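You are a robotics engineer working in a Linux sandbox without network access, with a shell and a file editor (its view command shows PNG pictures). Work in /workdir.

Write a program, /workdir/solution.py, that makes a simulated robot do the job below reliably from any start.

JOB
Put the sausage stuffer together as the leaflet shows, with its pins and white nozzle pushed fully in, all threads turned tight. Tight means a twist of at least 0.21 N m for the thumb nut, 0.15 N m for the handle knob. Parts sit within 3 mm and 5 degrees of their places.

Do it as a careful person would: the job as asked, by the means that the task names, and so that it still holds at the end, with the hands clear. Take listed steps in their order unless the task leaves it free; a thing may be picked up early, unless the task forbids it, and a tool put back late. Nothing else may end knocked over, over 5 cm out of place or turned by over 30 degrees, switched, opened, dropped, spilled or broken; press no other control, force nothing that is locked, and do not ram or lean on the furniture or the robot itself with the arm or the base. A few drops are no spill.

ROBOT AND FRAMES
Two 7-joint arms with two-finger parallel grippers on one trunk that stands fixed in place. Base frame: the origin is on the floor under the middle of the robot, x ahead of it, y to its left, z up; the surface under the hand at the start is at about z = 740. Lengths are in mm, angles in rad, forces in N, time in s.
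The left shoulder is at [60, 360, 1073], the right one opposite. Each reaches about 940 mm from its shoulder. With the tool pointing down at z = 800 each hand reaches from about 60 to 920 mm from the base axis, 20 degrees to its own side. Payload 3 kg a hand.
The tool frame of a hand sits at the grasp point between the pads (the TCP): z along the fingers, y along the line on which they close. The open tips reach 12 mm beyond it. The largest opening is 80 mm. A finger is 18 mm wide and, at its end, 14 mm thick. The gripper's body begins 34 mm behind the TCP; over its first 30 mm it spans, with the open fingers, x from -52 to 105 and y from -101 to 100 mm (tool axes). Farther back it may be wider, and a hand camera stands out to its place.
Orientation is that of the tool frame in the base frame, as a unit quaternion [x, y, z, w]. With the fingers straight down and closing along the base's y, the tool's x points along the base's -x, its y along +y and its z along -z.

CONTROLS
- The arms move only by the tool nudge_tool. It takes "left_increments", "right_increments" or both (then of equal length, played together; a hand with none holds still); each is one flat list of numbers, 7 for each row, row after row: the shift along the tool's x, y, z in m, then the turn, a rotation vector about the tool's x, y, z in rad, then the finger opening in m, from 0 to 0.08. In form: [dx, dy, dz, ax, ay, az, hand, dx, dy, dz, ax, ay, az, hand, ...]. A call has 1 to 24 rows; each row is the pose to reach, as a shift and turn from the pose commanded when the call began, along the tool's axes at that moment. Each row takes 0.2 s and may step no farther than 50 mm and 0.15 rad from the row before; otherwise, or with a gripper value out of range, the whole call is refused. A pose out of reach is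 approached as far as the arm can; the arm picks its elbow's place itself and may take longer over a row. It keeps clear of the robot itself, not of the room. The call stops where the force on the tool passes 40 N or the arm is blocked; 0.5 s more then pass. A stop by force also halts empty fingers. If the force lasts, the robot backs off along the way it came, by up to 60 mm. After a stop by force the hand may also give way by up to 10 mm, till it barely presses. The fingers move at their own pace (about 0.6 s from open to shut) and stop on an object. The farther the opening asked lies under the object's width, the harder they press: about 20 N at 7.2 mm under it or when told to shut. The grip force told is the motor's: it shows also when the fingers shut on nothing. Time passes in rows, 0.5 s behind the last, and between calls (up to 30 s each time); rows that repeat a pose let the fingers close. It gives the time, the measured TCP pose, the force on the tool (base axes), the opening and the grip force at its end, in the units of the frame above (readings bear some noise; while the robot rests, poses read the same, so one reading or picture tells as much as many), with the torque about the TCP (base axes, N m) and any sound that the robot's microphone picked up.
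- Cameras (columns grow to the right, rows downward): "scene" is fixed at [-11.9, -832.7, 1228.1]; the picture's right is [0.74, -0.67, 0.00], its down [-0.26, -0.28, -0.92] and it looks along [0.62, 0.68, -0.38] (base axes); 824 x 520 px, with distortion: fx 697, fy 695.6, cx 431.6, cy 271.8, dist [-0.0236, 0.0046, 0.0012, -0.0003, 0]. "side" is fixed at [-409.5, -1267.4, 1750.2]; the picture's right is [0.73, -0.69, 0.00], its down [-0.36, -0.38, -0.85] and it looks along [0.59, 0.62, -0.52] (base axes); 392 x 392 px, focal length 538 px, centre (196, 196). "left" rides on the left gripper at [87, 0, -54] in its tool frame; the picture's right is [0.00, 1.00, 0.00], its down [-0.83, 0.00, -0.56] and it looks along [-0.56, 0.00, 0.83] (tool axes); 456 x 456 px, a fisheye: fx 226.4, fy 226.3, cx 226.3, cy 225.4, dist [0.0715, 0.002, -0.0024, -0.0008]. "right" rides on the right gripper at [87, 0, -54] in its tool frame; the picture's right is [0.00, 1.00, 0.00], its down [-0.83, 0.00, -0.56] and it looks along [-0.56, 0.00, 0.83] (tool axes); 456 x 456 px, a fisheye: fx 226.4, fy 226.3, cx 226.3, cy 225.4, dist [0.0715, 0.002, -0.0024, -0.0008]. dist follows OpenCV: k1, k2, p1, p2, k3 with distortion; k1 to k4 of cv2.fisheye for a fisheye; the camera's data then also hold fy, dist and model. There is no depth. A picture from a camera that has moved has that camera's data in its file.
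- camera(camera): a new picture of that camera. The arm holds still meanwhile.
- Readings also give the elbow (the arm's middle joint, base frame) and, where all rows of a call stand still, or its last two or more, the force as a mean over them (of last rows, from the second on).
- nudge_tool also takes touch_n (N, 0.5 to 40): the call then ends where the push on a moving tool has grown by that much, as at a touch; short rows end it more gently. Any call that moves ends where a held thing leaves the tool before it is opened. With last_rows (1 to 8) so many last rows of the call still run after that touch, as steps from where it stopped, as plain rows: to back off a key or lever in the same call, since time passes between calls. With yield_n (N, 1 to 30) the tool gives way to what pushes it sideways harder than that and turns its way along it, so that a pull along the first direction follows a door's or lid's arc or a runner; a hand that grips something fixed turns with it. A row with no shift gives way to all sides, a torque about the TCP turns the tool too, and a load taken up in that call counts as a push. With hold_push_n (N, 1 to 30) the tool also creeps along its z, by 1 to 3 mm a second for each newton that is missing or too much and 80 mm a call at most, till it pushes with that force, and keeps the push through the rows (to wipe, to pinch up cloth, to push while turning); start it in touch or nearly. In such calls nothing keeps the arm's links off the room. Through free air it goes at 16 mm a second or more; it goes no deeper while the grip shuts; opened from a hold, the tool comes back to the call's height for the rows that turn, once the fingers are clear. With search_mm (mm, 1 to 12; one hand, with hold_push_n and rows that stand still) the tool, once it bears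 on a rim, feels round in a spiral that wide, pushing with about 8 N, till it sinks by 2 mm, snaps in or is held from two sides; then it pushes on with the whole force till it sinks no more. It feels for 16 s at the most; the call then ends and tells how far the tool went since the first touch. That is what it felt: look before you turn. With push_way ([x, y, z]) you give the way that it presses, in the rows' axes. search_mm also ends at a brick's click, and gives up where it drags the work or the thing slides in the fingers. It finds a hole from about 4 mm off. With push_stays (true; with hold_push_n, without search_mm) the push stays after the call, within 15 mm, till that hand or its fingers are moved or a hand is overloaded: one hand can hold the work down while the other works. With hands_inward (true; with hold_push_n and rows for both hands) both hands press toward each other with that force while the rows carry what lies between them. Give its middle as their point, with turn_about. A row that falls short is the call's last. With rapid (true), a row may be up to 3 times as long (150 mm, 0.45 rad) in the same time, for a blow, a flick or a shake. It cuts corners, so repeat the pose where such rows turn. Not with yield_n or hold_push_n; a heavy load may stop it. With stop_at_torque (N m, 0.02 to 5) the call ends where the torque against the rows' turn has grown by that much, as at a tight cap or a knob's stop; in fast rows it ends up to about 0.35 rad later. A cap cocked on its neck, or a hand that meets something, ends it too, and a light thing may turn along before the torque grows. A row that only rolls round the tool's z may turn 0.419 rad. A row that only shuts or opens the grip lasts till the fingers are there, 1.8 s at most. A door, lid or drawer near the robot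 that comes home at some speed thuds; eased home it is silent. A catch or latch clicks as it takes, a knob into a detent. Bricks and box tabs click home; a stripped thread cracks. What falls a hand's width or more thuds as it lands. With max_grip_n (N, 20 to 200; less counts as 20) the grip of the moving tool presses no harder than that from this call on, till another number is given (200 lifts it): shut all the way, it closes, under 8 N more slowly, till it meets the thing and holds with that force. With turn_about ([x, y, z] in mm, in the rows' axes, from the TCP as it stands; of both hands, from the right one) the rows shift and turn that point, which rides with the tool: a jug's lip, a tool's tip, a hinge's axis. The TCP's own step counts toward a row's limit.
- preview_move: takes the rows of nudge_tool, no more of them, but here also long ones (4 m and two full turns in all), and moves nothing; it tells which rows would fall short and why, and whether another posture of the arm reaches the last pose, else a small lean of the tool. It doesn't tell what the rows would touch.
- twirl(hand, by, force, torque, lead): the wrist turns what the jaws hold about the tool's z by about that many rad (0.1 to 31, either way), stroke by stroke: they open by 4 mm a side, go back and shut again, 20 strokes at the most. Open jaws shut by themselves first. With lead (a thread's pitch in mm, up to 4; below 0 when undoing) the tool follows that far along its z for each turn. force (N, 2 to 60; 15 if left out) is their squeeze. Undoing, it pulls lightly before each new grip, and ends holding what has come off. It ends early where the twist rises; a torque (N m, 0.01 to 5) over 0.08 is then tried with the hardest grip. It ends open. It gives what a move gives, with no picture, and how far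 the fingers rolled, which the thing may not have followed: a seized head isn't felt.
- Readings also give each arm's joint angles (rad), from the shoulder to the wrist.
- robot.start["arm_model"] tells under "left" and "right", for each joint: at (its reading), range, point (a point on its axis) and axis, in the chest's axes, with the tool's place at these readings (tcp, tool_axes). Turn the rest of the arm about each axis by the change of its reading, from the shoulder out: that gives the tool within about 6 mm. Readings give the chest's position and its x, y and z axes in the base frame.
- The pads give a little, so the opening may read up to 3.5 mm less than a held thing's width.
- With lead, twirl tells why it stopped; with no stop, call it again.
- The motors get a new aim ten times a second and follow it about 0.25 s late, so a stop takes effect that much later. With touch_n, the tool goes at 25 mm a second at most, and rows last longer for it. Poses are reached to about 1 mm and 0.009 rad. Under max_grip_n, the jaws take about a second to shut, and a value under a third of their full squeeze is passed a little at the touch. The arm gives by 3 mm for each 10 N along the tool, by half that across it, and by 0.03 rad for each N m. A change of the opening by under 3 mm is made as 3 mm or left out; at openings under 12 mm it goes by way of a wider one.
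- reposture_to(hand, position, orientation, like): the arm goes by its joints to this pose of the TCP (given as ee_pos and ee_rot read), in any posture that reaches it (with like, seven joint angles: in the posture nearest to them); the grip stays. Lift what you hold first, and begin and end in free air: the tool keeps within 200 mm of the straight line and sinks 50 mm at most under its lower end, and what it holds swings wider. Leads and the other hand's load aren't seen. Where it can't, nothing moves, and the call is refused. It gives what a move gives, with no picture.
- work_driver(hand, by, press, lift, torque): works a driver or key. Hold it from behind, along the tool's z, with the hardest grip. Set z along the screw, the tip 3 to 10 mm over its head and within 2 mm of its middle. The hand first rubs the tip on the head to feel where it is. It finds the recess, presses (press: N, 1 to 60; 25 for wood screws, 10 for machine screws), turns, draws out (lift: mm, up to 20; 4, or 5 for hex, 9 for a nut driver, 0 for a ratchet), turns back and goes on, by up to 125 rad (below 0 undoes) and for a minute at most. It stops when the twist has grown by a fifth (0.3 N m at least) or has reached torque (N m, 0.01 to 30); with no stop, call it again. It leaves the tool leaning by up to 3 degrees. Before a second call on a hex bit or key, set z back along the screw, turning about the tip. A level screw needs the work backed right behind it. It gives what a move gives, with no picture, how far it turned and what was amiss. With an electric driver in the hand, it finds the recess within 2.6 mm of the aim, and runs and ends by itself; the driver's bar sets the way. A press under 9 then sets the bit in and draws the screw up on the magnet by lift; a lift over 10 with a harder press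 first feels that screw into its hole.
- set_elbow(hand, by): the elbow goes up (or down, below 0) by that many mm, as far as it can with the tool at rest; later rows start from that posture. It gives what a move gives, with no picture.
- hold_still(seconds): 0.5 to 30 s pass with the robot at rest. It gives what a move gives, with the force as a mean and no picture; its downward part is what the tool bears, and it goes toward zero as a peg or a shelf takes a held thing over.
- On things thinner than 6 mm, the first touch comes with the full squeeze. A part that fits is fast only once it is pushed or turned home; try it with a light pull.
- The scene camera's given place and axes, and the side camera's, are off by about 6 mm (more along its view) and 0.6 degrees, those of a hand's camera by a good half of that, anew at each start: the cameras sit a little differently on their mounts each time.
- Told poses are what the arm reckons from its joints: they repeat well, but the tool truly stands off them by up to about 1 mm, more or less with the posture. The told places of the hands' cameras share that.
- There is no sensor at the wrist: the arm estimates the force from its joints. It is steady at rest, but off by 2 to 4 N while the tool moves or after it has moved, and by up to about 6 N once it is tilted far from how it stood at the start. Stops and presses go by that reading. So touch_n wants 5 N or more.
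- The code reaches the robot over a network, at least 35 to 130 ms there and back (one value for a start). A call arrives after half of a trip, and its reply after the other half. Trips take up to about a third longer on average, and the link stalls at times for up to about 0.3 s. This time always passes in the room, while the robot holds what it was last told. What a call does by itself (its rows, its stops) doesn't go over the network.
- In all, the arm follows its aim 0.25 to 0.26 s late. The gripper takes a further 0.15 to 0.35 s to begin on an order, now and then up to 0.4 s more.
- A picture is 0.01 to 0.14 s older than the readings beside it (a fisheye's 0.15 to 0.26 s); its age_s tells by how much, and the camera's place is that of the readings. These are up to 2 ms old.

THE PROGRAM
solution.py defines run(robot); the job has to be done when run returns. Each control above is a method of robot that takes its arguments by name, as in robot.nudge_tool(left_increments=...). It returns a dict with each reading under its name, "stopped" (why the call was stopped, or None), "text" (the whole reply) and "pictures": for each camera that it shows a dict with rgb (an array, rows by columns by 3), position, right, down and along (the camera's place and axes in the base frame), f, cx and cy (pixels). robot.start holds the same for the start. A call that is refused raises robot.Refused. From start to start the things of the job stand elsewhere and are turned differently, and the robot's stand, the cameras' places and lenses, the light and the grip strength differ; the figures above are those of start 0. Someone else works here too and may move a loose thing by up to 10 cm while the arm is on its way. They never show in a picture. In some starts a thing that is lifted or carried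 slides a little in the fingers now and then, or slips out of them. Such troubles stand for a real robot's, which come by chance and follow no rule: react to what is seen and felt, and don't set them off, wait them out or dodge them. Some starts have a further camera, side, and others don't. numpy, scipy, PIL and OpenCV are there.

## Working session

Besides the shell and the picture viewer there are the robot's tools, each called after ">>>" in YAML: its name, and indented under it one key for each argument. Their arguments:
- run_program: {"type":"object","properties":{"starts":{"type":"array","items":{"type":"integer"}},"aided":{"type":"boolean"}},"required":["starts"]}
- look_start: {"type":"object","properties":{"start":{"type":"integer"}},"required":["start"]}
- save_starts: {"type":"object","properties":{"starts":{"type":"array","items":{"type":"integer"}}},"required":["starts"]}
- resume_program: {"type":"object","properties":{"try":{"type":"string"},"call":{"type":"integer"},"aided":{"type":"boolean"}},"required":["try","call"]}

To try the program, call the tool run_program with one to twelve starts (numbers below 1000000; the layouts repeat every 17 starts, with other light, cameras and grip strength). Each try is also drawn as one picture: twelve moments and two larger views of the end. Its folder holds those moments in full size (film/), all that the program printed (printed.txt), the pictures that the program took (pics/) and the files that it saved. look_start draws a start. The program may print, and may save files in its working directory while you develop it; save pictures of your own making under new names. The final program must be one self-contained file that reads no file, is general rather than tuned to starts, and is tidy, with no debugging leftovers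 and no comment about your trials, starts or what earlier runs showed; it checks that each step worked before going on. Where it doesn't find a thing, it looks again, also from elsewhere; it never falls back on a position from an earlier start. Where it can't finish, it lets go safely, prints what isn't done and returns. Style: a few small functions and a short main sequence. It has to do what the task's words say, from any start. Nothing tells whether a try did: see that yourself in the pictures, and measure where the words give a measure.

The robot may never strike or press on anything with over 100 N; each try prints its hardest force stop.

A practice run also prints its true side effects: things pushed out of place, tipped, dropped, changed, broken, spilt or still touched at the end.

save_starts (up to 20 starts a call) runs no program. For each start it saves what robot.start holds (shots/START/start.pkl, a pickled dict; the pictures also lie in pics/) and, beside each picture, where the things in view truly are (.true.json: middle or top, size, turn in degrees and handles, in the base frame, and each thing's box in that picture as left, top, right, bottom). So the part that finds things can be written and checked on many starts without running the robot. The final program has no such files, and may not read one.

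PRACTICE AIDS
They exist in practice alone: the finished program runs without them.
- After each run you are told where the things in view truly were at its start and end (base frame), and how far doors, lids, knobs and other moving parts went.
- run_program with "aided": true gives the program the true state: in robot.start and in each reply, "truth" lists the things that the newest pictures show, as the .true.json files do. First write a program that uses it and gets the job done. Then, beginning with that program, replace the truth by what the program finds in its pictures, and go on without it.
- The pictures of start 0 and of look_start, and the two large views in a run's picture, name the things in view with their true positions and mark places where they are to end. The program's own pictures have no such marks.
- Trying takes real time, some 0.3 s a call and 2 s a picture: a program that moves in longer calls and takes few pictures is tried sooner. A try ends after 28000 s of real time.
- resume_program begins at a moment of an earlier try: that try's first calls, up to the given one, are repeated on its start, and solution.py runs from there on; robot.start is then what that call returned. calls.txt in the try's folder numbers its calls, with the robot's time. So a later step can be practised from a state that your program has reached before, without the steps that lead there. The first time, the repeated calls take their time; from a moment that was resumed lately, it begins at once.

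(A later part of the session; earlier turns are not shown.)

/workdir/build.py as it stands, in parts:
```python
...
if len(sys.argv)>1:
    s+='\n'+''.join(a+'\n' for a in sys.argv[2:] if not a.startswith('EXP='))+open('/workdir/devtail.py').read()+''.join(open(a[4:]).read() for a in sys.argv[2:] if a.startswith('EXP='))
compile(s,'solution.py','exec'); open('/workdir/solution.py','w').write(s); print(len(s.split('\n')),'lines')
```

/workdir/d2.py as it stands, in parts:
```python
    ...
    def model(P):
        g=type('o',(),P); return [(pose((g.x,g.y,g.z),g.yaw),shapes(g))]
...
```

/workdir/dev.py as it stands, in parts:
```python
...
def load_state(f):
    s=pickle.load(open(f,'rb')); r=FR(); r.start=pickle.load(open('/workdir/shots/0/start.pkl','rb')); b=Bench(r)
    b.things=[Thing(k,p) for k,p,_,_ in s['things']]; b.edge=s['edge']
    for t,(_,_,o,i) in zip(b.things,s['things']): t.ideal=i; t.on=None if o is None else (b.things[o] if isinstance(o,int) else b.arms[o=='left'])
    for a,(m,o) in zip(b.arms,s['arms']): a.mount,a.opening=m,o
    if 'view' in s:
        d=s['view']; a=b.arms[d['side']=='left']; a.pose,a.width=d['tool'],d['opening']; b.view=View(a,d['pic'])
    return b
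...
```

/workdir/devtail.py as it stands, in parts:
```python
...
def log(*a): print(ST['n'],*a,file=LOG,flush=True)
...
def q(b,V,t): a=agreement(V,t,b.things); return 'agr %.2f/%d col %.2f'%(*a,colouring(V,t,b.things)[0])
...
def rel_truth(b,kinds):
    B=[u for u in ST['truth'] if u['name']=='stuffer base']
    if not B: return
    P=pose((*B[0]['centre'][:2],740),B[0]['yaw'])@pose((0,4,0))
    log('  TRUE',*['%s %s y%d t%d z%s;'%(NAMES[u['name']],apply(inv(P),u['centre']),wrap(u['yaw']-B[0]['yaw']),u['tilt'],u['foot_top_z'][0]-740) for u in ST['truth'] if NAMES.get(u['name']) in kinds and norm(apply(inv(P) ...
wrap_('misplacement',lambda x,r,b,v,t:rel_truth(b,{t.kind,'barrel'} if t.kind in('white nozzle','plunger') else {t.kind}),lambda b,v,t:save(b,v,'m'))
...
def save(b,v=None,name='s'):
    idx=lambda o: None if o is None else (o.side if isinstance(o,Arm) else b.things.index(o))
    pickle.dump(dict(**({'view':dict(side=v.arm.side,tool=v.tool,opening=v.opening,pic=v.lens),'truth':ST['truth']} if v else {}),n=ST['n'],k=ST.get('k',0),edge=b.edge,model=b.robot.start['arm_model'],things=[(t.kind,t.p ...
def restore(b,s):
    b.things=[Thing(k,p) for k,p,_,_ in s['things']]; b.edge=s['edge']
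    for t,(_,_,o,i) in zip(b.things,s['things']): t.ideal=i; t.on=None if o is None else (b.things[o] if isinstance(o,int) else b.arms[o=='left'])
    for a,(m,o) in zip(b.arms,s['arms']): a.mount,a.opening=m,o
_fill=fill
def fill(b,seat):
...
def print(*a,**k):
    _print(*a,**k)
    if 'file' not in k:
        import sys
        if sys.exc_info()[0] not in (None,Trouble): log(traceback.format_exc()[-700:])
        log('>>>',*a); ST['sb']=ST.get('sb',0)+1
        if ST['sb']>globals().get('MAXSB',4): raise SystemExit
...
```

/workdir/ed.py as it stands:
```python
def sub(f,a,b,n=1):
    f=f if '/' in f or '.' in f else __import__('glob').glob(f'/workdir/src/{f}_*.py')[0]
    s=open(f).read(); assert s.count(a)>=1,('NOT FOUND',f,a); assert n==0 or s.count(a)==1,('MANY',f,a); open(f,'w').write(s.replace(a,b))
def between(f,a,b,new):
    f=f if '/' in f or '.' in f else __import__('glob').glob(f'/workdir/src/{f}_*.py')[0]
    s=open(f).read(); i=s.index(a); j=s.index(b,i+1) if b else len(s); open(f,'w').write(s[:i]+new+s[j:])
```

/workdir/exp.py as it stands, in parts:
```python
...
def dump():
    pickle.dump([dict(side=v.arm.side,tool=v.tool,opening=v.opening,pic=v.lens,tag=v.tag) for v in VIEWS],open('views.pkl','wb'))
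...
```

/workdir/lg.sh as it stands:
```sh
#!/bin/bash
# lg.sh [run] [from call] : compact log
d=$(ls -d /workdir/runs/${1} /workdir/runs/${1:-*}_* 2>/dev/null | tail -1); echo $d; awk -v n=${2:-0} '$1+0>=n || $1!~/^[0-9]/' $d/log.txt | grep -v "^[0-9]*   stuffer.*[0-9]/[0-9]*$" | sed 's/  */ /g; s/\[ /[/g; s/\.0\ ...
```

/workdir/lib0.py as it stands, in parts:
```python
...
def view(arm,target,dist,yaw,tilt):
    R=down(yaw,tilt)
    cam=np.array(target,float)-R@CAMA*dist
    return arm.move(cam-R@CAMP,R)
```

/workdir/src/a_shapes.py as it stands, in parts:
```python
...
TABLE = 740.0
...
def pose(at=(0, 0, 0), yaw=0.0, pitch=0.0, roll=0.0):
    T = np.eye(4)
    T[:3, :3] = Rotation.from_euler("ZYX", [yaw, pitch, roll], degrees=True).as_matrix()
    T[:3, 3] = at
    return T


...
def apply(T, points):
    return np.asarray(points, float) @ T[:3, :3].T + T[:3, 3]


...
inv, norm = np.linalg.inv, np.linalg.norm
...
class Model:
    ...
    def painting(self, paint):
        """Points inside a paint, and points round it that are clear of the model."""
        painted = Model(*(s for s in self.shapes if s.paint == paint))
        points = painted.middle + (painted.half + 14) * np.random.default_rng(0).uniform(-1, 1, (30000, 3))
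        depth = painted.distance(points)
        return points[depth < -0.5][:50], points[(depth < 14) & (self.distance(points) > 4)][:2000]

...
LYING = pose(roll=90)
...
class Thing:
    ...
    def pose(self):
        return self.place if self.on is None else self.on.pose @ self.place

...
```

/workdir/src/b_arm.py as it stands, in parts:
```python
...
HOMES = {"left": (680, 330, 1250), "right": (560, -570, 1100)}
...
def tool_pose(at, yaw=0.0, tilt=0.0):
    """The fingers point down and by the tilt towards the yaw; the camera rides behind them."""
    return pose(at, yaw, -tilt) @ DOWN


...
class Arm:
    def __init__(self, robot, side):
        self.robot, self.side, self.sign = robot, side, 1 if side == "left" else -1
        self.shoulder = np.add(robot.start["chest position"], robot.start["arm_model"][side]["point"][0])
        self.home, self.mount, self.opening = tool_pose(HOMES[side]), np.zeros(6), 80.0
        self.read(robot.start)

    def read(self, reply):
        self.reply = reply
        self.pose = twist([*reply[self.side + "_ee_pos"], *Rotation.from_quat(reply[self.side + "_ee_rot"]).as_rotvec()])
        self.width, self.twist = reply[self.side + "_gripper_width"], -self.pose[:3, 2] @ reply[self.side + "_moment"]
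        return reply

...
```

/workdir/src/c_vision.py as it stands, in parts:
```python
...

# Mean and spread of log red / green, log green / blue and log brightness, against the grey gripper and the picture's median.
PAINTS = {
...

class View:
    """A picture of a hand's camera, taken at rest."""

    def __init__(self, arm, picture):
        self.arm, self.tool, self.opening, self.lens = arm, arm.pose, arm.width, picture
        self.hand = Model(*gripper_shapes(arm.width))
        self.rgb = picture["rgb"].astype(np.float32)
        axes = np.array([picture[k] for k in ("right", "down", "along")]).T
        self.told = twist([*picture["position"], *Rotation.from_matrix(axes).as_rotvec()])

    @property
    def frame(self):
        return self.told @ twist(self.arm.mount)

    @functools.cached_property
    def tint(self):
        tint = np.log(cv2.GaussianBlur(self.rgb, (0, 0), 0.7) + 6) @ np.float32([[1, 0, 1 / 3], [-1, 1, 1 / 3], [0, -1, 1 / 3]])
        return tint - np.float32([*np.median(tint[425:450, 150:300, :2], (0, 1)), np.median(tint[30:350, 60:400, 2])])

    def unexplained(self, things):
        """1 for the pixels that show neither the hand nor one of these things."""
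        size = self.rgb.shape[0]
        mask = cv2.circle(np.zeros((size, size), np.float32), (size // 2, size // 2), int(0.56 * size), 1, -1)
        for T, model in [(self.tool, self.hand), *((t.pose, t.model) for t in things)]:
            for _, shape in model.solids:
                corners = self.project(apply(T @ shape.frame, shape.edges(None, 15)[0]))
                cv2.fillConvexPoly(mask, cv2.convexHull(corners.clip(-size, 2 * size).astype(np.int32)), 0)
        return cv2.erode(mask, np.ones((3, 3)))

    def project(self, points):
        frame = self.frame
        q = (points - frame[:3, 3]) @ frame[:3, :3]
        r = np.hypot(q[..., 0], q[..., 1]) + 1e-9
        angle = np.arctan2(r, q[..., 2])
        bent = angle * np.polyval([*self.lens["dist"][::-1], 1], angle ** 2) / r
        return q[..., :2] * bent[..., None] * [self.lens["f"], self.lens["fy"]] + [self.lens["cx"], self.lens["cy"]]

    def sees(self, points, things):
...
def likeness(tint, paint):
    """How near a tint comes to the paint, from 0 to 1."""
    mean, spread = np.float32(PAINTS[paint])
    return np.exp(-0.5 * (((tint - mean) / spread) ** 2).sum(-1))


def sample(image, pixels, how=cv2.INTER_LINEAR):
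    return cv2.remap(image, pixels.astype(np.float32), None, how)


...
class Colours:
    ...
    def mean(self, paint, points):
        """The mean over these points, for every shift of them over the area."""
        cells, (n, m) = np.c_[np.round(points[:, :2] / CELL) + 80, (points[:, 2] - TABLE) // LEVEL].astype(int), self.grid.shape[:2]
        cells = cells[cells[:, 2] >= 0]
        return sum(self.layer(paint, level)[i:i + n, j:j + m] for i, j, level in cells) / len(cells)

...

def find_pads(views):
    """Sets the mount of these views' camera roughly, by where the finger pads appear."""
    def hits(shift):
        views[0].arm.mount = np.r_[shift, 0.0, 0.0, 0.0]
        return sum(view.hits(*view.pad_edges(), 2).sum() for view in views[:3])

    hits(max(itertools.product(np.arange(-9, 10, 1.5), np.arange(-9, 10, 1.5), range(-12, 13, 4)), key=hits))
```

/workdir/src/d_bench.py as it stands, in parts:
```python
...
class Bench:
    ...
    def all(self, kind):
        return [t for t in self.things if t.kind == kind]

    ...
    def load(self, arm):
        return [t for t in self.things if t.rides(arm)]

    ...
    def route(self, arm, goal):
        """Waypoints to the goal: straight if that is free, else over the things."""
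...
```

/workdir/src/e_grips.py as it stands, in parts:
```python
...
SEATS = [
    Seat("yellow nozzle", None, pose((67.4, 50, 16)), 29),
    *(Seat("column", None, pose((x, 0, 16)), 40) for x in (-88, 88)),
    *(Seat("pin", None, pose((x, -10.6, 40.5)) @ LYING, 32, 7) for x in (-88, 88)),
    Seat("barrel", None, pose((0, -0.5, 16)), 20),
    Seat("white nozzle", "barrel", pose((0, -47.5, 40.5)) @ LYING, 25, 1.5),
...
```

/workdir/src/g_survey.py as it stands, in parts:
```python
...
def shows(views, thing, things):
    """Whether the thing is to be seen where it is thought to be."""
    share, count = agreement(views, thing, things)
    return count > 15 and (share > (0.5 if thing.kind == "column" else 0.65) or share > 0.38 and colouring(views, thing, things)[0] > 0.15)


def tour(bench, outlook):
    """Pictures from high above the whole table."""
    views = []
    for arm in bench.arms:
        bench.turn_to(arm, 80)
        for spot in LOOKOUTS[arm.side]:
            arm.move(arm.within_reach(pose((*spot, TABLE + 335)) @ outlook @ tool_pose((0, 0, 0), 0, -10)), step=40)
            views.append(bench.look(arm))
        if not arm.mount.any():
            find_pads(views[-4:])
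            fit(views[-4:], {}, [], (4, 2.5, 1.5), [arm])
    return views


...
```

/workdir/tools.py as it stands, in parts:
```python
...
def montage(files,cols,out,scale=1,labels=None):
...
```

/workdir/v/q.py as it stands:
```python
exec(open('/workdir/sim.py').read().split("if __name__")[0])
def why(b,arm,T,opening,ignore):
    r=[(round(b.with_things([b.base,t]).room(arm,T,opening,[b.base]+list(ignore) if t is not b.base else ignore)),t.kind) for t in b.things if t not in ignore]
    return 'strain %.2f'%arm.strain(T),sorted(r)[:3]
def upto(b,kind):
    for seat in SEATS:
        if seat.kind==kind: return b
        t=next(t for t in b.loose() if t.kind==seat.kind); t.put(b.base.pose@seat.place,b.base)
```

```bash
cd /workdir; ./lg.sh 055_start4 0 130 400 | grep -v "SURVEY\|STEP" | awk '$1<75 || $1>330' | grep -v "column" | head -30;  ./lg.sh 055_start4 0 130 400 | grep -B14 "does not go home" | head -20; ./lg.sh 055_start4 0 130 400 | tail -9
```

```text
/workdir/runs/055_start4
28 PLAN yellow nozzle SEAT left from [664 169] grip 0 cost 2 t 39/216
31 locate yellow nozzle [0.4 -1 0 0.2] 0.48/186 col 0.52 e [1 1 -0] t0
34 locate yellow nozzle [-0.9 0.3 0 -0.1] 0.66/318 col 0.58 e [1 0 -0] t0
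36 feel left 0.2 free F [-0.1 -0.7 1.5]
38 take True width 15.1
41 held [1.9 -0.9 -0.6 0.3 -0.6 0] 0.65/410 col 0.62 e [1 -1 -1] t0
44 held [2.4 -0.5 -3 0.5 -0.1 0] 0.71/394 col 0.62 e [2 -2 -2] t1
47 held [2.4 -0.4 -2.7 0.5 -0.2 0] 0.72/392 col 0.62 e [1 -2 -3] t0
51 feel left 5.9 touch F [-0.4 -0.5 3.4]
53 held [2.3 -0.5 -2.6 -0 1.5 0] 0.69/391 col 0.59 e [2 -2 -2] t2
58 feel left 6.3 touch F [3.1 -0.1 2.2]
63 feel left 5.8 touch F [0.7 0.2 1.9]
65 held SLID [2.4 -0.8 -3.4 -1.1 3.8 0] [0 -0 0 -0 -0 -0] 0.73/389 col 0.57 e [1 -3 -3] t3
70 feel left 6.7 touch F [3.3 -0.3 1.4]
332 unwind left
358 PLAN yellow nozzle SEAT left from [380 -102] grip 0 cost 0 t 426/708
362 locate yellow nozzle [-0.6 -1.8 0 -0] 0.51/179 col 0.40 e [2 -1 0] t0
365 locate yellow nozzle [-0 -0.2 0 -0] 0.54/298 col 0.66 e [2 -1 0] t0
367 feel left 0 free F [-1.4 1.6 2.3]
369 take True width 14.8
372 held [1.9 -0.9 -2.9 -1 -0.6 0] 0.74/381 col 0.61 e [2 -2 -2] t1
375 held [2.1 -0.8 -2.8 -1 -0.5 0] 0.76/381 col 0.60 e [1 -1 -3] t0
378 held [2 -0.9 -2.8 -0.9 -0.4 0] 0.74/381 col 0.59 e [1 -1 -2] t1
382 feel left 5.5 touch F [0.6 1.7 1.5]
384 held [1.8 -0.6 -3 -1 0.9 0] 0.74/378 col 0.59 e [0 -2 -2] t3
389 feel left 6.5 touch F [3 0.8 1]
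394 feel left 9.1 touch F [0.2 0.6 -0.3]
396 held SLID [1.5 -0.9 -3 -2 4 0] [0 0 0 -0 -0 -0] 0.78/385 col 0.61 e [1 -2 -3] t4
401 feel left 6.2 touch F [0.2 0.3 0.7]
567 TRUE pin [-87.2 -17.5 39] y0 t2 z30.0;
569 unwind left
574 stuffer [0.4 0.5 -0.1 -0.1] 0.64/1741 pin [0.3 -1.4 5.4 0.4 -0 -0.2] 0.69/104 col 0.48
574 TRUE pin [-87.2 -17.5 39] y0 t2 z30.0;
576 feel left -0.5 free F [-1.2 0.6 1.1]
578 feel left 3.6 touch F [-2.4 1.3 0.4]
583 stuffer [-0.1 -0 -0.1 0] 0.64/1735 pin [0.6 -0.6 2.1 0.6 -0.4 -0.1] 0.85/103 col 0.43
583 TRUE pin [-87.2 -11.4 40] y1 t2 z31.0;
585 feel left 0 free F [-0.3 0.6 2.6]
587 feel left 4.8 touch F [0.2 0.3 1]
592 stuffer [0.3 -0.2 0 -0] 0.64/1729 pin [0.3 -0.5 2.3 0.3 -0.3 0.1] 0.79/103 col 0.44
592 TRUE pin [-87.2 -11.4 40] y0 t2 z31.0;
594 feel left 0.1 free F [1.7 -0.8 1.1]
596 feel left 5.5 touch F [-0.6 1.2 1.5]
598 >>> Setback: the pin does not go home
592 stuffer [0.3 -0.2 0 -0] 0.64/1729 pin [0.3 -0.5 2.3 0.3 -0.3 0.1] 0.79/103 col 0.44
592 TRUE pin [-87.2 -11.4 40] y0 t2 z31.0;
594 feel left 0.1 free F [1.7 -0.8 1.1]
596 feel left 5.5 touch F [-0.6 1.2 1.5]
598 >>> Setback: the pin does not go home
599 >>> Setback: no free way for the left arm
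600 >>> Setback: no free way for the left arm
600 EXIT
600 END t 731/1066 cpu 122 mem 214
```

```bash
cd /workdir; for k in 5 6 7; do ./lg.sh 055_start$k 0 130 500 | grep -v "SURVEY\|STEP\|unwind" | grep -B7 ">>>" | uniq -f1 | head -26; echo; done
```

```text
304 feel left 11.6 touch F [-1.4 -2.2 -1.7]
309 feel left 11.6 touch F [-0.6 -1.2 -1.1]
311 held SLID [1.4 0.2 2.2 -0 0 -0] [0 0 -0 0 -0 0] 0.28/111 col 0.00 e [-9 1 65] t3
316 feel left 10.8 touch F [-1.1 -1.7 -0.6]
321 feel left 10.4 touch F [-3.1 -2 -1.5]
323 held [0.6 0 0.4 -0 0 0] 0.23/111 col 0.00 e [-9 1 66] t3
328 feel left 10.6 touch F [-0.8 -1.9 -0.8]
330 >>> Setback: the pin does not go in
--
399 feel left 0.7 free F [0.2 -3.3 -0.4]
404 stuffer [0 0.1 -0.3 0] 0.61/1677 pin [-0.4 -1.3 -0.6 0.3 -0.2 0.3] 0.80/102 col 0.70
404 TRUE pin [-88.8 -10.3 40] y0 t2 z31.0;
404 PLAN pin to [579 -300] right from [617 -256] grip 3 cost 7 t 575/882
408 locate pin [-0.4 0 2.1 0] 0.81/128 col 0.71 e [0 2 0] t0
411 locate pin [-1.9 0 -2.7 -0] 0.17/226 col 0.00 e [-39 -26 0] t0
411 take None width 42.2
411 >>> Setback: the pin is no longer where it was
--
491 feel left 2.7 touch F [0.1 0.6 -1]
496 stuffer [-0.2 -0.3 0.2 0] 0.56/1866 pin [-0 -0.9 0.1 0.4 0.1 0.2] 0.77/102 col 0.59
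496 TRUE pin [88.3 -11.8 40] y0 t2 z31.0; pin [-88.8 -10.3 40] y0 t2 z31.0;
496 PLAN barrel SEAT right from [747 -308] grip 12 cost 2 t 719/1026
500 locate barrel [0 2.8 0 0.2] 0.58/398 col 0.30 e [1 -1 -0] t0
503 locate barrel [-0.5 0.1 0 -0.2] 0.54/618 col 0.12 e [2 -1 -0] t0
503 take None width 30.3
503 >>> Setback: the barrel is no longer where it was

523 twist True need 0.39 [(-0.01, 40.1), (0.24, 29.2), (0.34, 29.2), (0.48, 29.2), (0.69, 29.2)]
526 stuffer [0.1 0.2 0 0.1] 0.58/1553 nut [-1.5 -0.1 1 0.1 -0.3 0] 0.48/119 col 0.65
526 TRUE nut [-87.9 1.1 189] y-19 t0 z178.0;
526 PLAN nut SEAT right from [654 -244] grip 0 cost 1 t 970/1368
530 locate nut [0.1 -2.1 0 0] 0.57/89 col 0.76 e [-1 2 0] t0
533 locate nut [1.1 3.4 0 -0] 0.23/118 col 0.01 e [89 -37 0] t0
533 take None width 55.6
533 >>> Setback: the nut is no longer where it was
--
752 feel left 7.6 touch F [-1 2 2.1]
757 feel left 8.7 touch F [0.4 -0.3 1.6]
759 held [-0.2 -0.4 -0.6 -0 -0 0] 0.50/158 col 0.69 e [-1 1 0] t0
759 stuffer [-0.3 -0.4 -0.1 -0] 0.62/1691 plunger [-0.5 -0.7 -0.4 0 0 -0] 0.72/8 col 0.00
764 feel left 3.3 touch F [-1.3 1.2 3.4]
769 stuffer [0.3 -0.4 0.4 0.2] 0.54/2016 knob [-1.2 0.4 6.8 -0 -0 0] 0.51/110 col 0.75
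769 TRUE knob [1.4 1.9 245] y-140 t0 z233.0;
770 >>> Setback: no free way for the left arm

257 take True width 17.2
262 held [-1 -0 -1.2 0 -0 0] 0.65/100 col 0.23 e [31 5 13] t24
265 held [-0.7 -0 -0.9 -0 0 -0] 0.60/99 col 0.27 e [33 6 -1] t0
268 held [-0.9 -0.6 -0.8 0 -0 -0] 0.51/111 col 0.27 e [33 6 -1] t0
272 feel left -0.2 free F [-0.9 -0.3 -1]
276 stuffer [-0.1 -0.1 0.2 0] 0.59/1054 pin [0.8 -1.1 4.9 0.2 0 -0.1] 0.33/104 col 0.11
276 TRUE pin [-82.7 -47 24] y-176 t0 z16.0;
276 >>> Setback: the pin is not in its place
305 search pin False [651.8 -164.3 780.9 63.6 77.9 77.6] 0.37/379 col 0.12
331 search pin False [651.7 -164.1 781.4 63.7 77.8 77.7] 0.39/644 col 0.14
357 search pin False [651.9 -164.7 782.5 63.8 77.8 77.7] 0.38/975 col 0.13
357 >>> Setback: cannot find the pin
383 search pin False [652.1 -165.2 783 63.8 77.8 77.7] 0.41/383 col 0.10
407 ELBOW [239.1, 414.0, 1341.1] [681.1, 279.9, 1074.2]
409 search pin False [652.1 -165.4 783.6 63.7 77.8 77.7] 0.39/657 col 0.11
437 search pin False [652.2 -165.5 783.8 63.7 77.8 77.7] 0.38/978 col 0.11
437 >>> Setback: cannot find the pin
463 search pin False [652 -165.4 783.9 63.7 77.8 77.7] 0.42/382 col 0.09
489 search pin False [652 -165.3 783.9 63.7 77.8 77.7] 0.40/657 col 0.11
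515 search pin False [652 -165.4 783.9 63.7 77.8 77.7] 0.39/978 col 0.11
515 >>> Setback: cannot find the pin
541 search pin False [652 -165.1 784.1 63.7 77.8 77.7] 0.41/384 col 0.09
567 search pin False [652 -165.3 784.1 63.8 77.8 77.8] 0.41/659 col 0.11
594 search pin False [652.1 -165.4 784.3 63.8 77.8 77.8] 0.40/979 col 0.11
594 >>> Setback: cannot find the pin
```

```bash
cd /workdir; for k in 9 10 12 14 15; do ./lg.sh 055_start$k 0 120 600 | grep -v "SURVEY\|STEP\|unwind" | grep -B4 ">>>" | uniq -f1 | head -$([ $k = 14 ] && echo 30 || echo 14); echo; done; cat tools.py
```

```text
92 stuffer [0 -0.1 -0.1 0] 0.69/1206 column [1.2 0.1 -0.4 -0 -0.1 -0] 0.80/253 col 0.29
92 TRUE column [-87.8 1.4 104] y-1 t0 z16.0;
92 PLAN drag handle left [-58.4 54.7] cost 31
95 locate handle [0.3 1.2 0 1.5] 0.48/170 col 0.06 e [0 1 0] t0
95 >>> Setback: the handle is no longer where it was
123 PLAN drag handle left [-58.3 54.7] cost 31
127 locate handle [0 1.8 0 1.8] 0.45/170 col 0.07 e [1 1 0] t0
127 >>> Setback: the handle is no longer where it was
155 PLAN drag handle left [-58.4 54.6] cost 31
159 locate handle [0.1 1 0 1.5] 0.46/170 col 0.07 e [0 1 0] t0
159 >>> Setback: the handle is no longer where it was
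187 PLAN drag handle left [-58.3 54.8] cost 31
191 locate handle [0.3 1.6 0 1.8] 0.47/170 col 0.07 e [1 0 0] t0
191 >>> Setback: the handle is no longer where it was

179 feel left 5.9 touch F [-1 2.4 -0.1]
184 feel left 6 touch F [-0.7 3.1 0]
186 held [0.1 -0 -0 -0 1.4 0] 0.72/405 col 0.58 e [0 -1 -3] t1
191 feel left 5.9 touch F [-1.8 3.9 0.4]
193 >>> Setback: the yellow nozzle does not go in
--
352 PLAN barrel to [716 -550] right from [712 -275] grip 3 cost 0 t 469/698
357 locate barrel [-1.1 0.3 0 -0] 0.72/338 col 0.53 e [-0 2 -0] t0
360 locate barrel [-3.6 -1.3 0 1.9] 0.17/525 col 0.20 e [4 -50 -0] t0
360 take None width 29.7
360 >>> Setback: the barrel is no longer where it was
--
576 PLAN white nozzle to [438 107] left from [681 311] grip 3 cost 5 t 778/1036
580 locate white nozzle [0.2 -0 0.2 -0] 0.72/245 col 0.07 e [-0 1 1] t90

29 PLAN drag base right [0 -30] cost 0
33 locate base [0.2 1.3 0 -0.1] 0.79/1430 col 0.79 e [-1 1 0] t0
36 feel left -0.8 free F [0.7 0.7 0.2]
38 !! nudge_tool  stops so far: 1, the hardest at 40 N | stopped in row 4 (right hand): the force on the tool passed its
38 >>> Setback: the right arm stopped: stopped in row 4 (right hand): the force on the tool passed its limit at 40 N (th
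--
594 TRUE nut [-88.1 0.5 189] y2 t0 z178.0; nut [87.9 0.5 189] y42 t0 z178.0;
594 PLAN handle to [468 -25] left from [652 260] grip 0 cost 5 t 1212/1849
599 locate handle [0.6 -0.2 0 0.1] 0.65/165 col 0.05 e [-0 1 0] t0
599 take None width 50.2
599 >>> Setback: the handle is no longer where it was
626 PLAN handle to [468 -25] left from [652 259] grip 0 cost 5 t 1257/1885
629 locate handle [0.5 -0.1 0 0.2] 0.63/165 col 0.04 e [-1 1 0] t0
629 take None width 50.2

185 PLAN barrel to [547 -575] right from [748 -381] grip 15 cost 1 t 318/488
188 locate barrel [0.4 -0.4 0 0.4] 0.64/397 col 0.55 e [-1 0 -0] t0
191 locate barrel [-0.1 2.1 0 -1.5] 0.24/624 col 0.10 e [-61 -19 -0] t0
191 take None width 30.1
191 >>> Setback: the barrel is no longer where it was
--
292 stuffer [0.3 -0.1 -0 -0.1] 0.61/1684 pin [0.6 -0.6 1.4 0.3 0.1 0.1] 0.70/101 col 0.73
292 TRUE pin [-88 -11.4 40] y1 t2 z31.0;
294 feel left 0.9 free F [-0.2 1.7 0.6]
296 feel left 3.9 touch F [-1.1 1.4 -0.6]
298 >>> Setback: the pin does not go home
--
370 locate pin [0.2 0 0.6 -0] 0.77/122 col 0.89 e [-2 -0 0] t0
372 feel left -0.8 free F [-0.2 -1.5 0.8]
374 take True width 17.4
376 !! nudge_tool  heard: thud | stopped in row 6 (right hand): the held thing left the tool; the commanded pose is now 
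376 >>> Setback: the right arm stopped: stopped in row 6 (right hand): the held thing left the tool; the commanded pose 
--
890 locate knob [0.4 0.8 0 -0] 0.59/109 col 0.81 e [0 -0 0] t0
892 feel left 0.8 free F [-1.2 2.3 0.8]
894 !! nudge_tool  stopped in row 5 (right hand): the held thing left the tool; the commanded pose is now the measured o
894 take None width 1.6
894 >>> Setback: the right arm stopped: stopped in row 5 (right hand): the held thing left the tool; the commanded pose 
--
928 locate knob [-0.5 -1.6 0 -0] 0.47/83 col 0.80 e [1 2 1] t90
931 locate knob [-0.9 -1.3 0 -0] 0.41/163 col 0.75 e [1 3 1] t90
933 feel left 0.3 free F [-2.1 2.3 -0.9]
934 take None width 30.6
934 >>> Setback: the fingers missed the knob

111 PLAN pin SEAT right from [471 86] grip 0 cost 4 t 182/378
116 locate pin [0.2 0 2.1 -0] 0.77/112 col 0.79 e [0 3 0] t0
119 locate pin [1.4 0 4.8 -0] 0.33/122 col 0.00 e [96 -2 0] t0
119 take None width 42.2
119 >>> Setback: the pin is no longer where it was
--
348 feel left 22.3 touch F [-0.7 3.4 -3.1]
353 feel left 22.9 touch F [0.8 3.4 -4.9]
355 held [-2.1 -0.1 -0.4 -0.4 1.9 4.8] 0.45/848 col 0.46 e [18 -17 0] t3
360 feel left 24.6 touch F [-1.3 3.6 -3.1]
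362 >>> Setback: the barrel does not go in
395 search barrel False [0 0 0 0 0 0] 0.00/0 col 0.15
421 search barrel False [0 0 0 0 0 0] 0.00/0 col 0.18
447 search barrel False [0 0 0 0 0 0] 0.00/0 col 0.25

import cv2, numpy as np, json, pickle, glob
def crop(src,box,scale,out):
    im=cv2.imread(src)
    x0,y0,x1,y1=box
    c=cv2.resize(im[y0:y1,x0:x1],None,fx=scale,fy=scale,interpolation=cv2.INTER_CUBIC)
    cv2.imwrite(out,c)
def montage(files,cols,out,scale=1,labels=None):
    ims=[cv2.imread(f) if isinstance(f,str) else f for f in files]
    ims=[cv2.resize(i,None,fx=scale,fy=scale,interpolation=cv2.INTER_CUBIC if scale>1 else cv2.INTER_AREA) for i in ims]
    h=max(i.shape[0] for i in ims); w=max(i.shape[1] for i in ims)
    rows=(len(ims)+cols-1)//cols
    M=np.zeros((rows*h,cols*w,3),np.uint8)
    for k,i in enumerate(ims):
        M[k//cols*h:k//cols*h+i.shape[0],k%cols*w:k%cols*w+i.shape[1]]=i
        if labels: cv2.putText(M,str(labels[k]),(k%cols*w+3,k//cols*h+14),0,0.45,(0,255,255),1)
    cv2.imwrite(out,M)
```

```bash
cd /workdir
cat > v/c.py <<'E'
exec(open('/workdir/v/q.py').read())
import re
def cases(prefix,kind,run='055'):
    """(start, call, bench, thing, truth entry) for the logged looks at this kind"""
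    for d in sorted(glob.glob(f'/workdir/runs/{run}_start*'),key=lambda d:int(d.split('start')[1])):
        for line in open(d+'/log.txt'):
            m=re.match(r'(\d+)   locate ([a-z ]+?) \[',line) if prefix=='l' else re.match(r'(\d+)   held',line) if prefix=='h' else re.match(r'(\d+)   TRUE',line)
            if not m or (prefix=='l' and kind and m.group(2)!=kind): continue
            f=f'{d}/{prefix}{m.group(1)}.pkl'
            if not os.path.exists(f): continue
            b=load_state(f); b.truth=pickle.load(open(f,'rb'))['truth']; b.tag='%s/%s'%(d.split('start')[1],m.group(1))
            if prefix=='l': t=min(b.all(m.group(2)),key=lambda t:norm((t.pose-b.view.tool)[:2,3]))
            elif prefix=='h': t=b.load(b.view.arm)[0]
            else: t=min([t for t in b.things if t.on is b.base and t.kind==SEATS[pickle.load(open(f,'rb'))['k']].kind],key=lambda t:norm((t.pose-b.view.tool)[:2,3]))
            if kind and t.kind!=kind: continue
            U=[u for u in b.truth if NAMES.get(u['name'])==t.kind]
            u=min(U,key=lambda u:norm(apply(t.pose,t.model.middle)-u['centre'])) if U else None
            yield b,t,u
def true_pose(t,u):
    P=pose((*u['centre'][:2],u['foot_top_z'][0]),u['yaw'])
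    if t.kind=='base': P=P@pose((0,4,0))
    if t.kind=='barrel': P=P@pose((0,14.5,0))
    if t.kind=='pin': P=P@pose((0,0,8))@LYING
    return P
def cut(v,t,size=200,pad=12,gain=1.3):
    px=v.project(apply(t.pose,t.model.cloud)); c=(px.min(0)+px.max(0))/2; r=np.ptp(px,axis=0).max()/2+pad; s=size/2/r
    im=cv2.warpAffine(v.rgb,np.array([[s,0,-(c[0]-r)*s],[0,s,-(c[1]-r)*s]]),(size,size),flags=cv2.INTER_CUBIC)
    return (255*np.clip(im/255,0,1)**(1/gain)).astype(np.uint8)[::-1,::-1,::-1].copy()
E
export OMP_NUM_THREADS=1; python - <<'E'
exec(open('/workdir/v/c.py').read())
ims=[];L=[]
for kind,tags in (('pin','2/166 3/33 3/85 3/325 5/408 1/108'),('barrel','14/188 15/ 5/503 10/357 6/ 12/'),('handle','9/95 12/599 6/ 14/'),('column','1/240'),('white nozzle','10/580')):
    C=list(cases('l',kind))
    for tag in tags.split():
        b,t,u=next(c for c in C if c[0].tag.startswith(tag)); ims.append(cut(b.view,t)); L.append(b.tag)
montage(ims,6,'v/m.png',labels=L)
E
```

```text
(no output)
```

View /workdir/v/m.png

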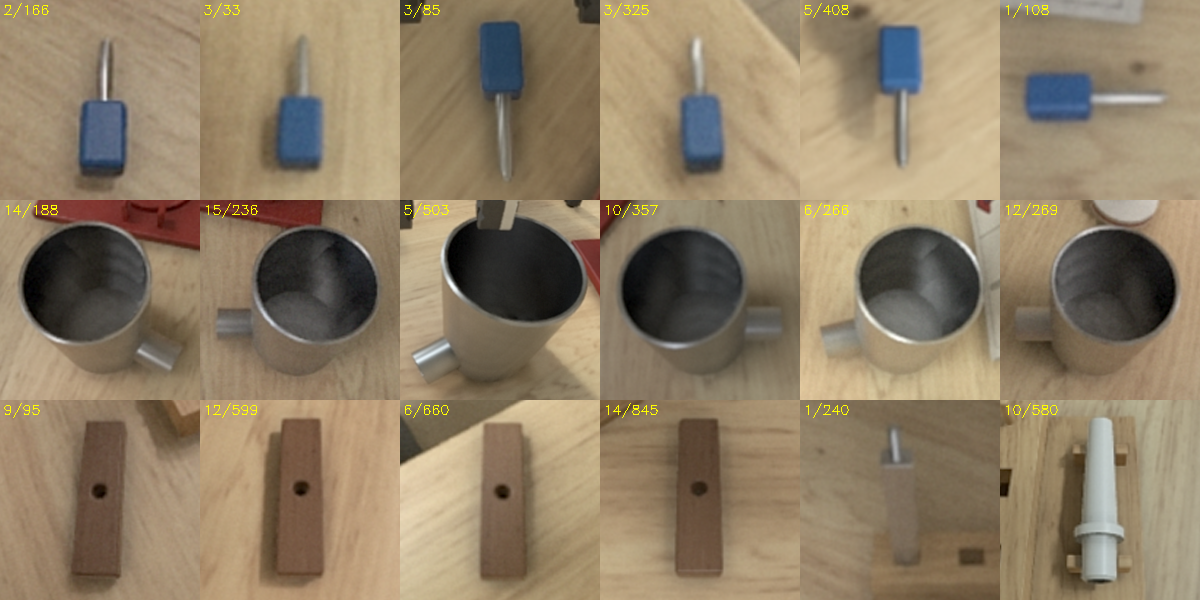

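```bash
cd /workdir; export OMP_NUM_THREADS=1; cat > v/col.py <<'E'
exec(open('/workdir/v/c.py').read())
rows=collections.defaultdict(list); tab=collections.defaultdict(list)
for b,t,u in cases('l',None):
    v=b.view; m=v.unexplained(b.things)>0
    # table pixels: project a patch of the table round the tool
    G=np.array([[x,y,TABLE] for x in np.arange(max(b.edge,v.tool[0,3]-200),v.tool[0,3]+200,8) for y in np.arange(v.tool[1,3]-200,v.tool[1,3]+200,8)])
    px=v.project(G); ok=(px>2).all(1)&(px<453).all(1); px=px[ok].round().astype(int); px=px[m[px[:,1],px[:,0]]]
    W=v.tint[px[:,1],px[:,0]]; w=np.median(W,0); tab[b.tag.split('/')[0]].append(np.r_[w,1.48*np.median(np.abs(W-w),0)])
    if u is None or norm(apply(t.pose,t.model.middle)-u['centre'])>5: continue
    for layer,p in enumerate(dict.fromkeys(t.model.paints)):
        ins=apply(t.pose,t.model.painting(p)[0]); s=v.sees(ins,[o for o in b.things if o is not t and o is not t.on])
        if s.sum()<15: continue
        c=np.median(sample(v.tint,v.project(ins)[None])[0,s],0); rows[t.kind,p].append(np.r_[c,c-w])
for k,x in tab.items(): x=np.array(x); print(k,len(x),'table',x[:,:3].mean(0),'sd',x[:,:3].std(0),'within',x[:,3:].mean(0))
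for k,x in rows.items(): x=np.array(x); print(k,len(x),'grip',x[:,:3].mean(0),x[:,:3].std(0),'table',x[:,3:].mean(0),x[:,3:].std(0))
E
python v/col.py
```

```text
1 16 table [0.1  0.18 0.13] sd [0.04 0.06 0.07] within [0.02 0.02 0.14]
2 11 table [0.06 0.14 0.19] sd [0.02 0.05 0.08] within [0.03 0.03 0.19]
3 20 table [0.07 0.14 0.17] sd [0.03 0.04 0.09] within [0.03 0.03 0.15]
4 12 table [0.04 0.1  0.2 ] sd [0.02 0.03 0.11] within [0.02 0.03 0.16]
5 23 table [0.07 0.12 0.09] sd [0.03 0.05 0.06] within [0.03 0.03 0.19]
6 36 table [nan nan nan] sd [nan nan nan] within [nan nan nan]
7 15 table [0.07 0.13 0.1 ] sd [0.03 0.05 0.07] within [0.03 0.03 0.17]
9 9 table [0.05 0.09 0.08] sd [0.01 0.03 0.06] within [0.03 0.03 0.17]
10 25 table [0.06 0.13 0.17] sd [0.03 0.06 0.12] within [0.03 0.03 0.18]
12 31 table [0.08 0.16 0.08] sd [0.04 0.06 0.07] within [0.03 0.03 0.15]
14 49 table [0.08 0.16 0.15] sd [0.03 0.04 0.11] within [0.03 0.02 0.17]
15 14 table [0.11 0.2  0.15] sd [0.03 0.06 0.08] within [0.02 0.02 0.17]
('nut', 'black') 19 grip [-0.03 -0.05 -1.19] [0.03 0.06 0.25] table [-0.12 -0.21 -1.28] [0.02 0.03 0.22]
('base', 'red') 11 grip [ 0.88  0.05 -0.83] [0.02 0.02 0.05] table [ 0.8  -0.13 -1.03] [0.02 0.01 0.03]
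('barrel', 'black') 20 grip [-0.05 -0.08 -1.34] [0.04 0.07 0.25] table [-0.13 -0.22 -1.45] [0.02 0.04 0.28]
('barrel', 'steel') 20 grip [-0.    0.   -0.29] [0.02 0.04 0.1 ] table [-0.08 -0.14 -0.41] [0.02 0.02 0.08]
('pin', 'blue') 67 grip [-0.52 -0.54 -0.5 ] [0.09 0.04 0.17] table [nan nan nan] [nan nan nan]
('pin', 'steel') 67 grip [-0.01 -0.02 -0.17] [0.08 0.12 0.19] table [nan nan nan] [nan nan nan]
('yellow nozzle', 'yellow') 28 grip [ 0.15  0.97 -0.43] [0.03 0.1  0.17] table [ 0.1   0.85 -0.62] [0.03 0.08 0.16]
('column', 'steel') 47 grip [ 0.1   0.13 -0.17] [0.04 0.05 0.1 ] table [ 0.03  0.   -0.26] [0.03 0.05 0.1 ]
('bar', 'red') 11 grip [ 0.86  0.01 -0.71] [0.05 0.07 0.12] table [ 0.8  -0.13 -0.89] [0.03 0.02 0.13]
('white nozzle', 'white') 14 grip [-0.06 -0.08  0.21] [0.03 0.06 0.1 ] table [-0.12 -0.19  0.03] [0.01 0.02 0.15]
('plunger', 'white') 6 grip [-0.01  0.01  0.24] [0.01 0.02 0.02] table [-0.13 -0.22  0.19] [0.   0.   0.02]
('cover', 'green') 6 grip [-0.61  0.32 -0.75] [0.05 0.06 0.1 ] table [-0.72  0.12 -0.81] [0.04 0.03 0.08]
('handle', 'brown') 13 grip [ 0.18  0.1  -0.68] [0.01 0.04 0.12] table [ 0.14  0.01 -0.73] [0.01 0.02 0.12]
('knob', 'orange') 8 grip [ 0.54  0.79 -0.5 ] [0.03 0.14 0.11] table [ 0.45  0.62 -0.54] [0.02 0.1  0.11]
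numpy/_core/fromnumeric.py:3860: RuntimeWarning: Mean of empty slice.
  return _methods._mean(a, axis=axis, dtype=dtype,
numpy/_core/_methods.py:136: RuntimeWarning: invalid value encountered in divide
  ret = um.true_divide(
```

```bash
cd /workdir; export OMP_NUM_THREADS=1; cat > v/col2.py <<'E'
exec(open('/workdir/v/c.py').read())
import warnings; warnings.simplefilter('ignore')
M=np.float32([[1, 0, 1 / 3], [-1, 1, 1 / 3], [0, -1, 1 / 3]])
def raw(v): return np.log(cv2.GaussianBlur(v.rgb, (0, 0), 0.7) + 6) @ M
tab=collections.defaultdict(list)
for b,t,u in cases('l',None):
    v=b.view; m=v.unexplained(b.things)>0
    G=np.array([[x,y,TABLE] for x in np.arange(max(b.edge,v.tool[0,3]-200),v.tool[0,3]+200,8) for y in np.arange(v.tool[1,3]-200,v.tool[1,3]+200,8)])
    px=v.project(G); ok=(px>2).all(1)&(px<453).all(1); px=px[ok].round().astype(int); px=px[m[px[:,1],px[:,0]]]
    if len(px)>100: tab[b.tag.split('/')[0],v.arm.side].append(np.median(raw(v)[px[:,1],px[:,0]],0))
for (k,side),x in tab.items():
    x=np.array(x); b=load_state(f'states/{k}.pkl'); D=pickle.load(open(sorted(glob.glob(f'runs/055_start{k}/views*.pkl'),key=len)[0],'rb')); S=[]
    for d in D:
        if d['side']==side:
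            a=b.arms[side=='left']; a.pose,a.width=d['tool'],d['opening']; v=View(a,d['pic'])
            G=np.array([[x,y,TABLE] for x in range(500,900,10) for y in range(-550,350,10)]); G=G[v.sees(G,[])]; S.append(np.median(sample(raw(v),v.project(G)[None])[0],0))
    print(k,side[0],len(x),x.mean(0),x.std(0),'survey',np.mean(S,0),np.std(S,0))
E
python v/col2.py
```

```text
1 l 4 [0.12 0.24 4.72] [0.   0.01 0.09] survey [0.12 0.23 4.62] [0.   0.01 0.07]
1 r 11 [0.15 0.26 4.76] [0.01 0.01 0.08] survey [0.15 0.25 4.76] [0.   0.   0.03]
2 r 5 [0.18 0.29 4.81] [0.   0.   0.03] survey [0.19 0.29 4.77] [0.   0.01 0.05]
2 l 6 [0.2  0.3  4.71] [0.01 0.01 0.08] survey [0.2  0.29 4.71] [0.01 0.   0.05]
3 l 13 [0.16 0.34 4.86] [0.01 0.01 0.07] survey [0.17 0.32 4.79] [0.   0.01 0.02]
3 r 7 [0.16 0.33 4.88] [0.01 0.01 0.1 ] survey [0.15 0.32 4.89] [0.   0.   0.04]
4 l 12 [0.15 0.27 4.91] [0.01 0.01 0.09] survey [0.15 0.25 4.94] [0.   0.01 0.03]
5 l 11 [0.18 0.28 4.66] [0.01 0.01 0.08] survey [0.19 0.26 4.83] [0.   0.02 0.02]
5 r 12 [0.14 0.29 5.03] [0.01 0.01 0.05] survey [0.15 0.28 4.89] [0.   0.   0.03]
6 r 22 [0.14 0.31 5.03] [0.01 0.02 0.12] survey [0.14 0.3  5.07] [0.   0.   0.04]
6 l 12 [0.13 0.29 4.94] [0.02 0.02 0.1 ] survey [0.12 0.26 4.96] [0.   0.01 0.03]
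7 l 8 [0.15 0.31 4.93] [0.   0.   0.04] survey [0.16 0.3  4.88] [0.   0.01 0.03]
7 r 7 [0.15 0.31 4.84] [0.01 0.01 0.16] survey [0.16 0.3  4.85] [0.01 0.   0.02]
9 r 2 [0.16 0.27 4.7 ] [0.01 0.01 0.1 ] survey [0.16 0.26 4.77] [0.   0.   0.04]
9 l 7 [0.19 0.26 4.82] [0.   0.   0.04] survey [0.19 0.26 4.87] [0.01 0.01 0.04]
10 r 13 [0.13 0.26 4.73] [0.01 0.01 0.11] survey [0.13 0.25 4.74] [0.01 0.   0.04]
10 l 12 [0.07 0.24 4.8 ] [0.01 0.01 0.07] survey [0.08 0.23 4.72] [0.01 0.01 0.07]
12 r 25 [0.19 0.31 4.78] [0.01 0.01 0.1 ] survey [0.2  0.3  4.73] [0.   0.   0.03]
12 l 6 [0.22 0.32 4.9 ] [0.01 0.   0.03] survey [0.23 0.32 4.75] [0.   0.   0.02]
14 r 36 [0.18 0.31 4.8 ] [0.01 0.01 0.11] survey [0.17 0.29 4.84] [0.   0.01 0.05]
14 l 13 [0.16 0.29 4.8 ] [0.01 0.01 0.15] survey [0.16 0.28 4.84] [0.   0.01 0.04]
15 l 6 [0.18 0.27 4.72] [0.01 0.   0.1 ] survey [0.18 0.25 4.73] [0.   0.   0.02]
15 r 8 [0.18 0.28 4.61] [0.01 0.01 0.1 ] survey [0.18 0.27 4.66] [0.   0.   0.05]
```

```bash
cd /workdir; export OMP_NUM_THREADS=1; python - <<'E'
exec(open('ed.py').read())
between('c','# Mean and spread of log red','class View:','''# Mean and spread of log red / green, log green / blue and log brightness, against the wood of the table.
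PAINTS = {
    "red": ((0.8, -0.13, -0.9), (0.3, 0.1, 0.6)), "green": ((-0.72, 0.12, -0.75), (0.25, 0.13, 0.6)),
    "blue": ((-0.6, -0.68, -0.55), (0.25, 0.2, 0.6)), "orange": ((0.45, 0.58, -0.45), (0.14, 0.3, 0.6)),
    "yellow": ((0.1, 0.88, -0.5), (0.1, 0.33, 0.6)), "brown": ((0.14, 0.01, -0.62), (0.055, 0.07, 0.35)),
    "white": ((-0.125, -0.2, 0.2), (0.05, 0.07, 0.4)), "black": ((-0.125, -0.215, -1.35), (0.08, 0.1, 0.6)),
    "paper": ((-0.1, -0.18, 0.1), (0.06, 0.07, 0.5)), "steel": ((-0.1, -0.17, -0.3), (0.06, 0.09, 0.9)),
    "wood": ((0.085, 0.13, -0.2), (0.04, 0.06, 0.3)),
}


''')
between('c','    @functools.cached_property\n    def tint','    def unexplained','''    def raw_tint(self):
        return np.log(cv2.GaussianBlur(self.rgb, (0, 0), 0.7) + 6) @ np.float32([[1, 0, 1 / 3], [-1, 1, 1 / 3], [0, -1, 1 / 3]])

    @functools.cached_property
    def tint(self):
        tint = self.raw_tint() - self.arm.wood
        is_wood = (np.abs(tint) < (0.03, 0.04, 0.5)).all(2)
        return tint - np.float32([0, 0, np.median(np.r_[tint[is_wood, 2], np.zeros(3000)])])

''')
sub('c','''def find_pads(views):''','''def table_tint(views):
    points = np.array(list(itertools.product(range(500, 900, 10), range(-550, 350, 10), [TABLE])))
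    return np.median(np.vstack([sample(view.raw_tint(), view.project(points[view.sees(points, [])])[None])[0] for view in views]), 0)


def find_pads(views):''')
sub('b','self.home, self.mount, self.opening = tool_pose(HOMES[side]), np.zeros(6), 80.0','self.home, self.opening = tool_pose(HOMES[side]), 80.0\n        self.mount, self.wood = np.zeros(6), None  # how its camera sits, and the tint of the table in that camera')
sub('g','''        if not arm.mount.any():
''','''        if arm.wood is None:
            arm.wood = table_tint(views[-4:])
''')
sub('devtail.py',"arms=[(a.mount,a.opening) for a in b.arms])","arms=[(a.mount,a.opening) for a in b.arms],wood=[a.wood for a in b.arms])")
sub('devtail.py',"""    for a,(m,o) in zip(b.arms,s['arms']): a.mount,a.opening=m,o
""","""    for a,(m,o),w in zip(b.arms,s['arms'],s.get('wood') or pickle.load(open(os.path.dirname(RESUME)+'/wood.pkl','rb'))): a.mount,a.opening,a.wood=m,o,w
""")
sub('dev.py',"""    if 'view' in s:""","""    w=os.path.dirname(f)+'/wood.pkl'
    for a,w in zip(b.arms,s.get('wood') or (pickle.load(open(w,'rb')) if os.path.exists(w) else [])): a.wood=w
    if 'view' in s:""")
open('dev.py','a').write('''
def views_of(b,f):
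    V=[]
    for d in pickle.load(open(f,'rb')):
        a=b.arms[d['side']=='left']; a.pose,a.width=d['tool'],d['opening']; V.append(View(a,d['pic']))
    return V
def first(d,p): return min(glob.glob(f'{d}/{p}[0-9]*.pkl'),key=lambda f:int(f.split('/')[-1][len(p):-4]))
''')
E
cat > v/col3.py <<'E'
exec(open('/workdir/v/c.py').read())
rows=collections.defaultdict(list)
for d in glob.glob('runs/05[45]_start*'):
    b=load_state(first(d,'s')); V=views_of(b,first(d,'views'))
    for a in b.arms: a.wood=table_tint([v for v in V if v.arm is a])
    pickle.dump([a.wood for a in b.arms],open(d+'/wood.pkl','wb'))
    for t in b.things:
        for p in dict.fromkeys(t.model.paints):
            ins=apply(t.pose,t.model.painting(p)[0]); X=np.vstack([sample(v.tint,v.project(ins)[None])[0,v.sees(ins,[o for o in b.things if o is not t and o is not t.on])] for v in V])
            rows[t.kind,p].append(np.r_[np.median(X,0),1.48*np.median(np.abs(X-np.median(X,0)),0),likeness(X,p).mean()])
for k,x in rows.items(): x=np.array(x); print(k,x[:,:3].mean(0),x[:,:3].std(0),'in',x[:,3:6].mean(0),'like %.2f min %.2f'%(x[:,6].mean(),x[:,6].min()))
E
python v/col3.py
```

```text
('base', 'red') [ 0.81 -0.13 -0.94] [0.02 0.01 0.04] in [0.11 0.04 0.18] like 0.74 min 0.70
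('leaflet', 'paper') [-0.11 -0.19  0.03] [0.01 0.01 0.04] in [0.03 0.02 0.22] like 0.67 min 0.60
('holder', 'wood') [ 0.09  0.13 -0.28] [0.   0.01 0.04] in [0.03 0.03 0.16] like 0.60 min 0.48
('cover', 'green') [-0.69  0.13 -0.72] [0.03 0.02 0.04] in [0.13 0.04 0.13] like 0.76 min 0.68
('plunger', 'white') [-0.13 -0.2   0.12] [0.01 0.01 0.04] in [0.02 0.03 0.18] like 0.71 min 0.64
('barrel', 'black') [-0.15 -0.25 -1.23] [0.03 0.02 0.18] in [0.03 0.05 0.4 ] like 0.56 min 0.43
('barrel', 'steel') [-0.07 -0.12 -0.37] [0.02 0.03 0.09] in [0.07 0.11 0.19] like 0.44 min 0.26
('bar', 'red') [ 0.82 -0.12 -0.82] [0.03 0.02 0.04] in [0.12 0.05 0.13] like 0.68 min 0.62
('pin', 'blue') [-0.48 -0.63 -0.58] [0.04 0.02 0.07] in [0.16 0.1  0.16] like 0.67 min 0.58
('pin', 'steel') [-0.06 -0.11 -0.19] [0.02 0.04 0.11] in [0.04 0.07 0.17] like 0.48 min 0.28
('knob', 'orange') [ 0.42  0.55 -0.45] [0.02 0.07 0.06] in [0.04 0.14 0.14] like 0.78 min 0.71
('handle', 'brown') [ 0.13  0.04 -0.64] [0.02 0.03 0.12] in [0.04 0.05 0.13] like 0.51 min 0.32
('nut', 'black') [-0.12 -0.21 -1.11] [0.01 0.02 0.07] in [0.05 0.07 0.24] like 0.55 min 0.45
('column', 'steel') [ 0.02  0.   -0.3 ] [0.01 0.02 0.04] in [0.04 0.07 0.13] like 0.10 min 0.06
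('yellow nozzle', 'yellow') [ 0.07  0.9  -0.47] [0.01 0.02 0.03] in [0.02 0.12 0.19] like 0.81 min 0.75
('white nozzle', 'white') [-0.13 -0.2   0.17] [0.01 0.01 0.04] in [0.02 0.02 0.16] like 0.77 min 0.73
```

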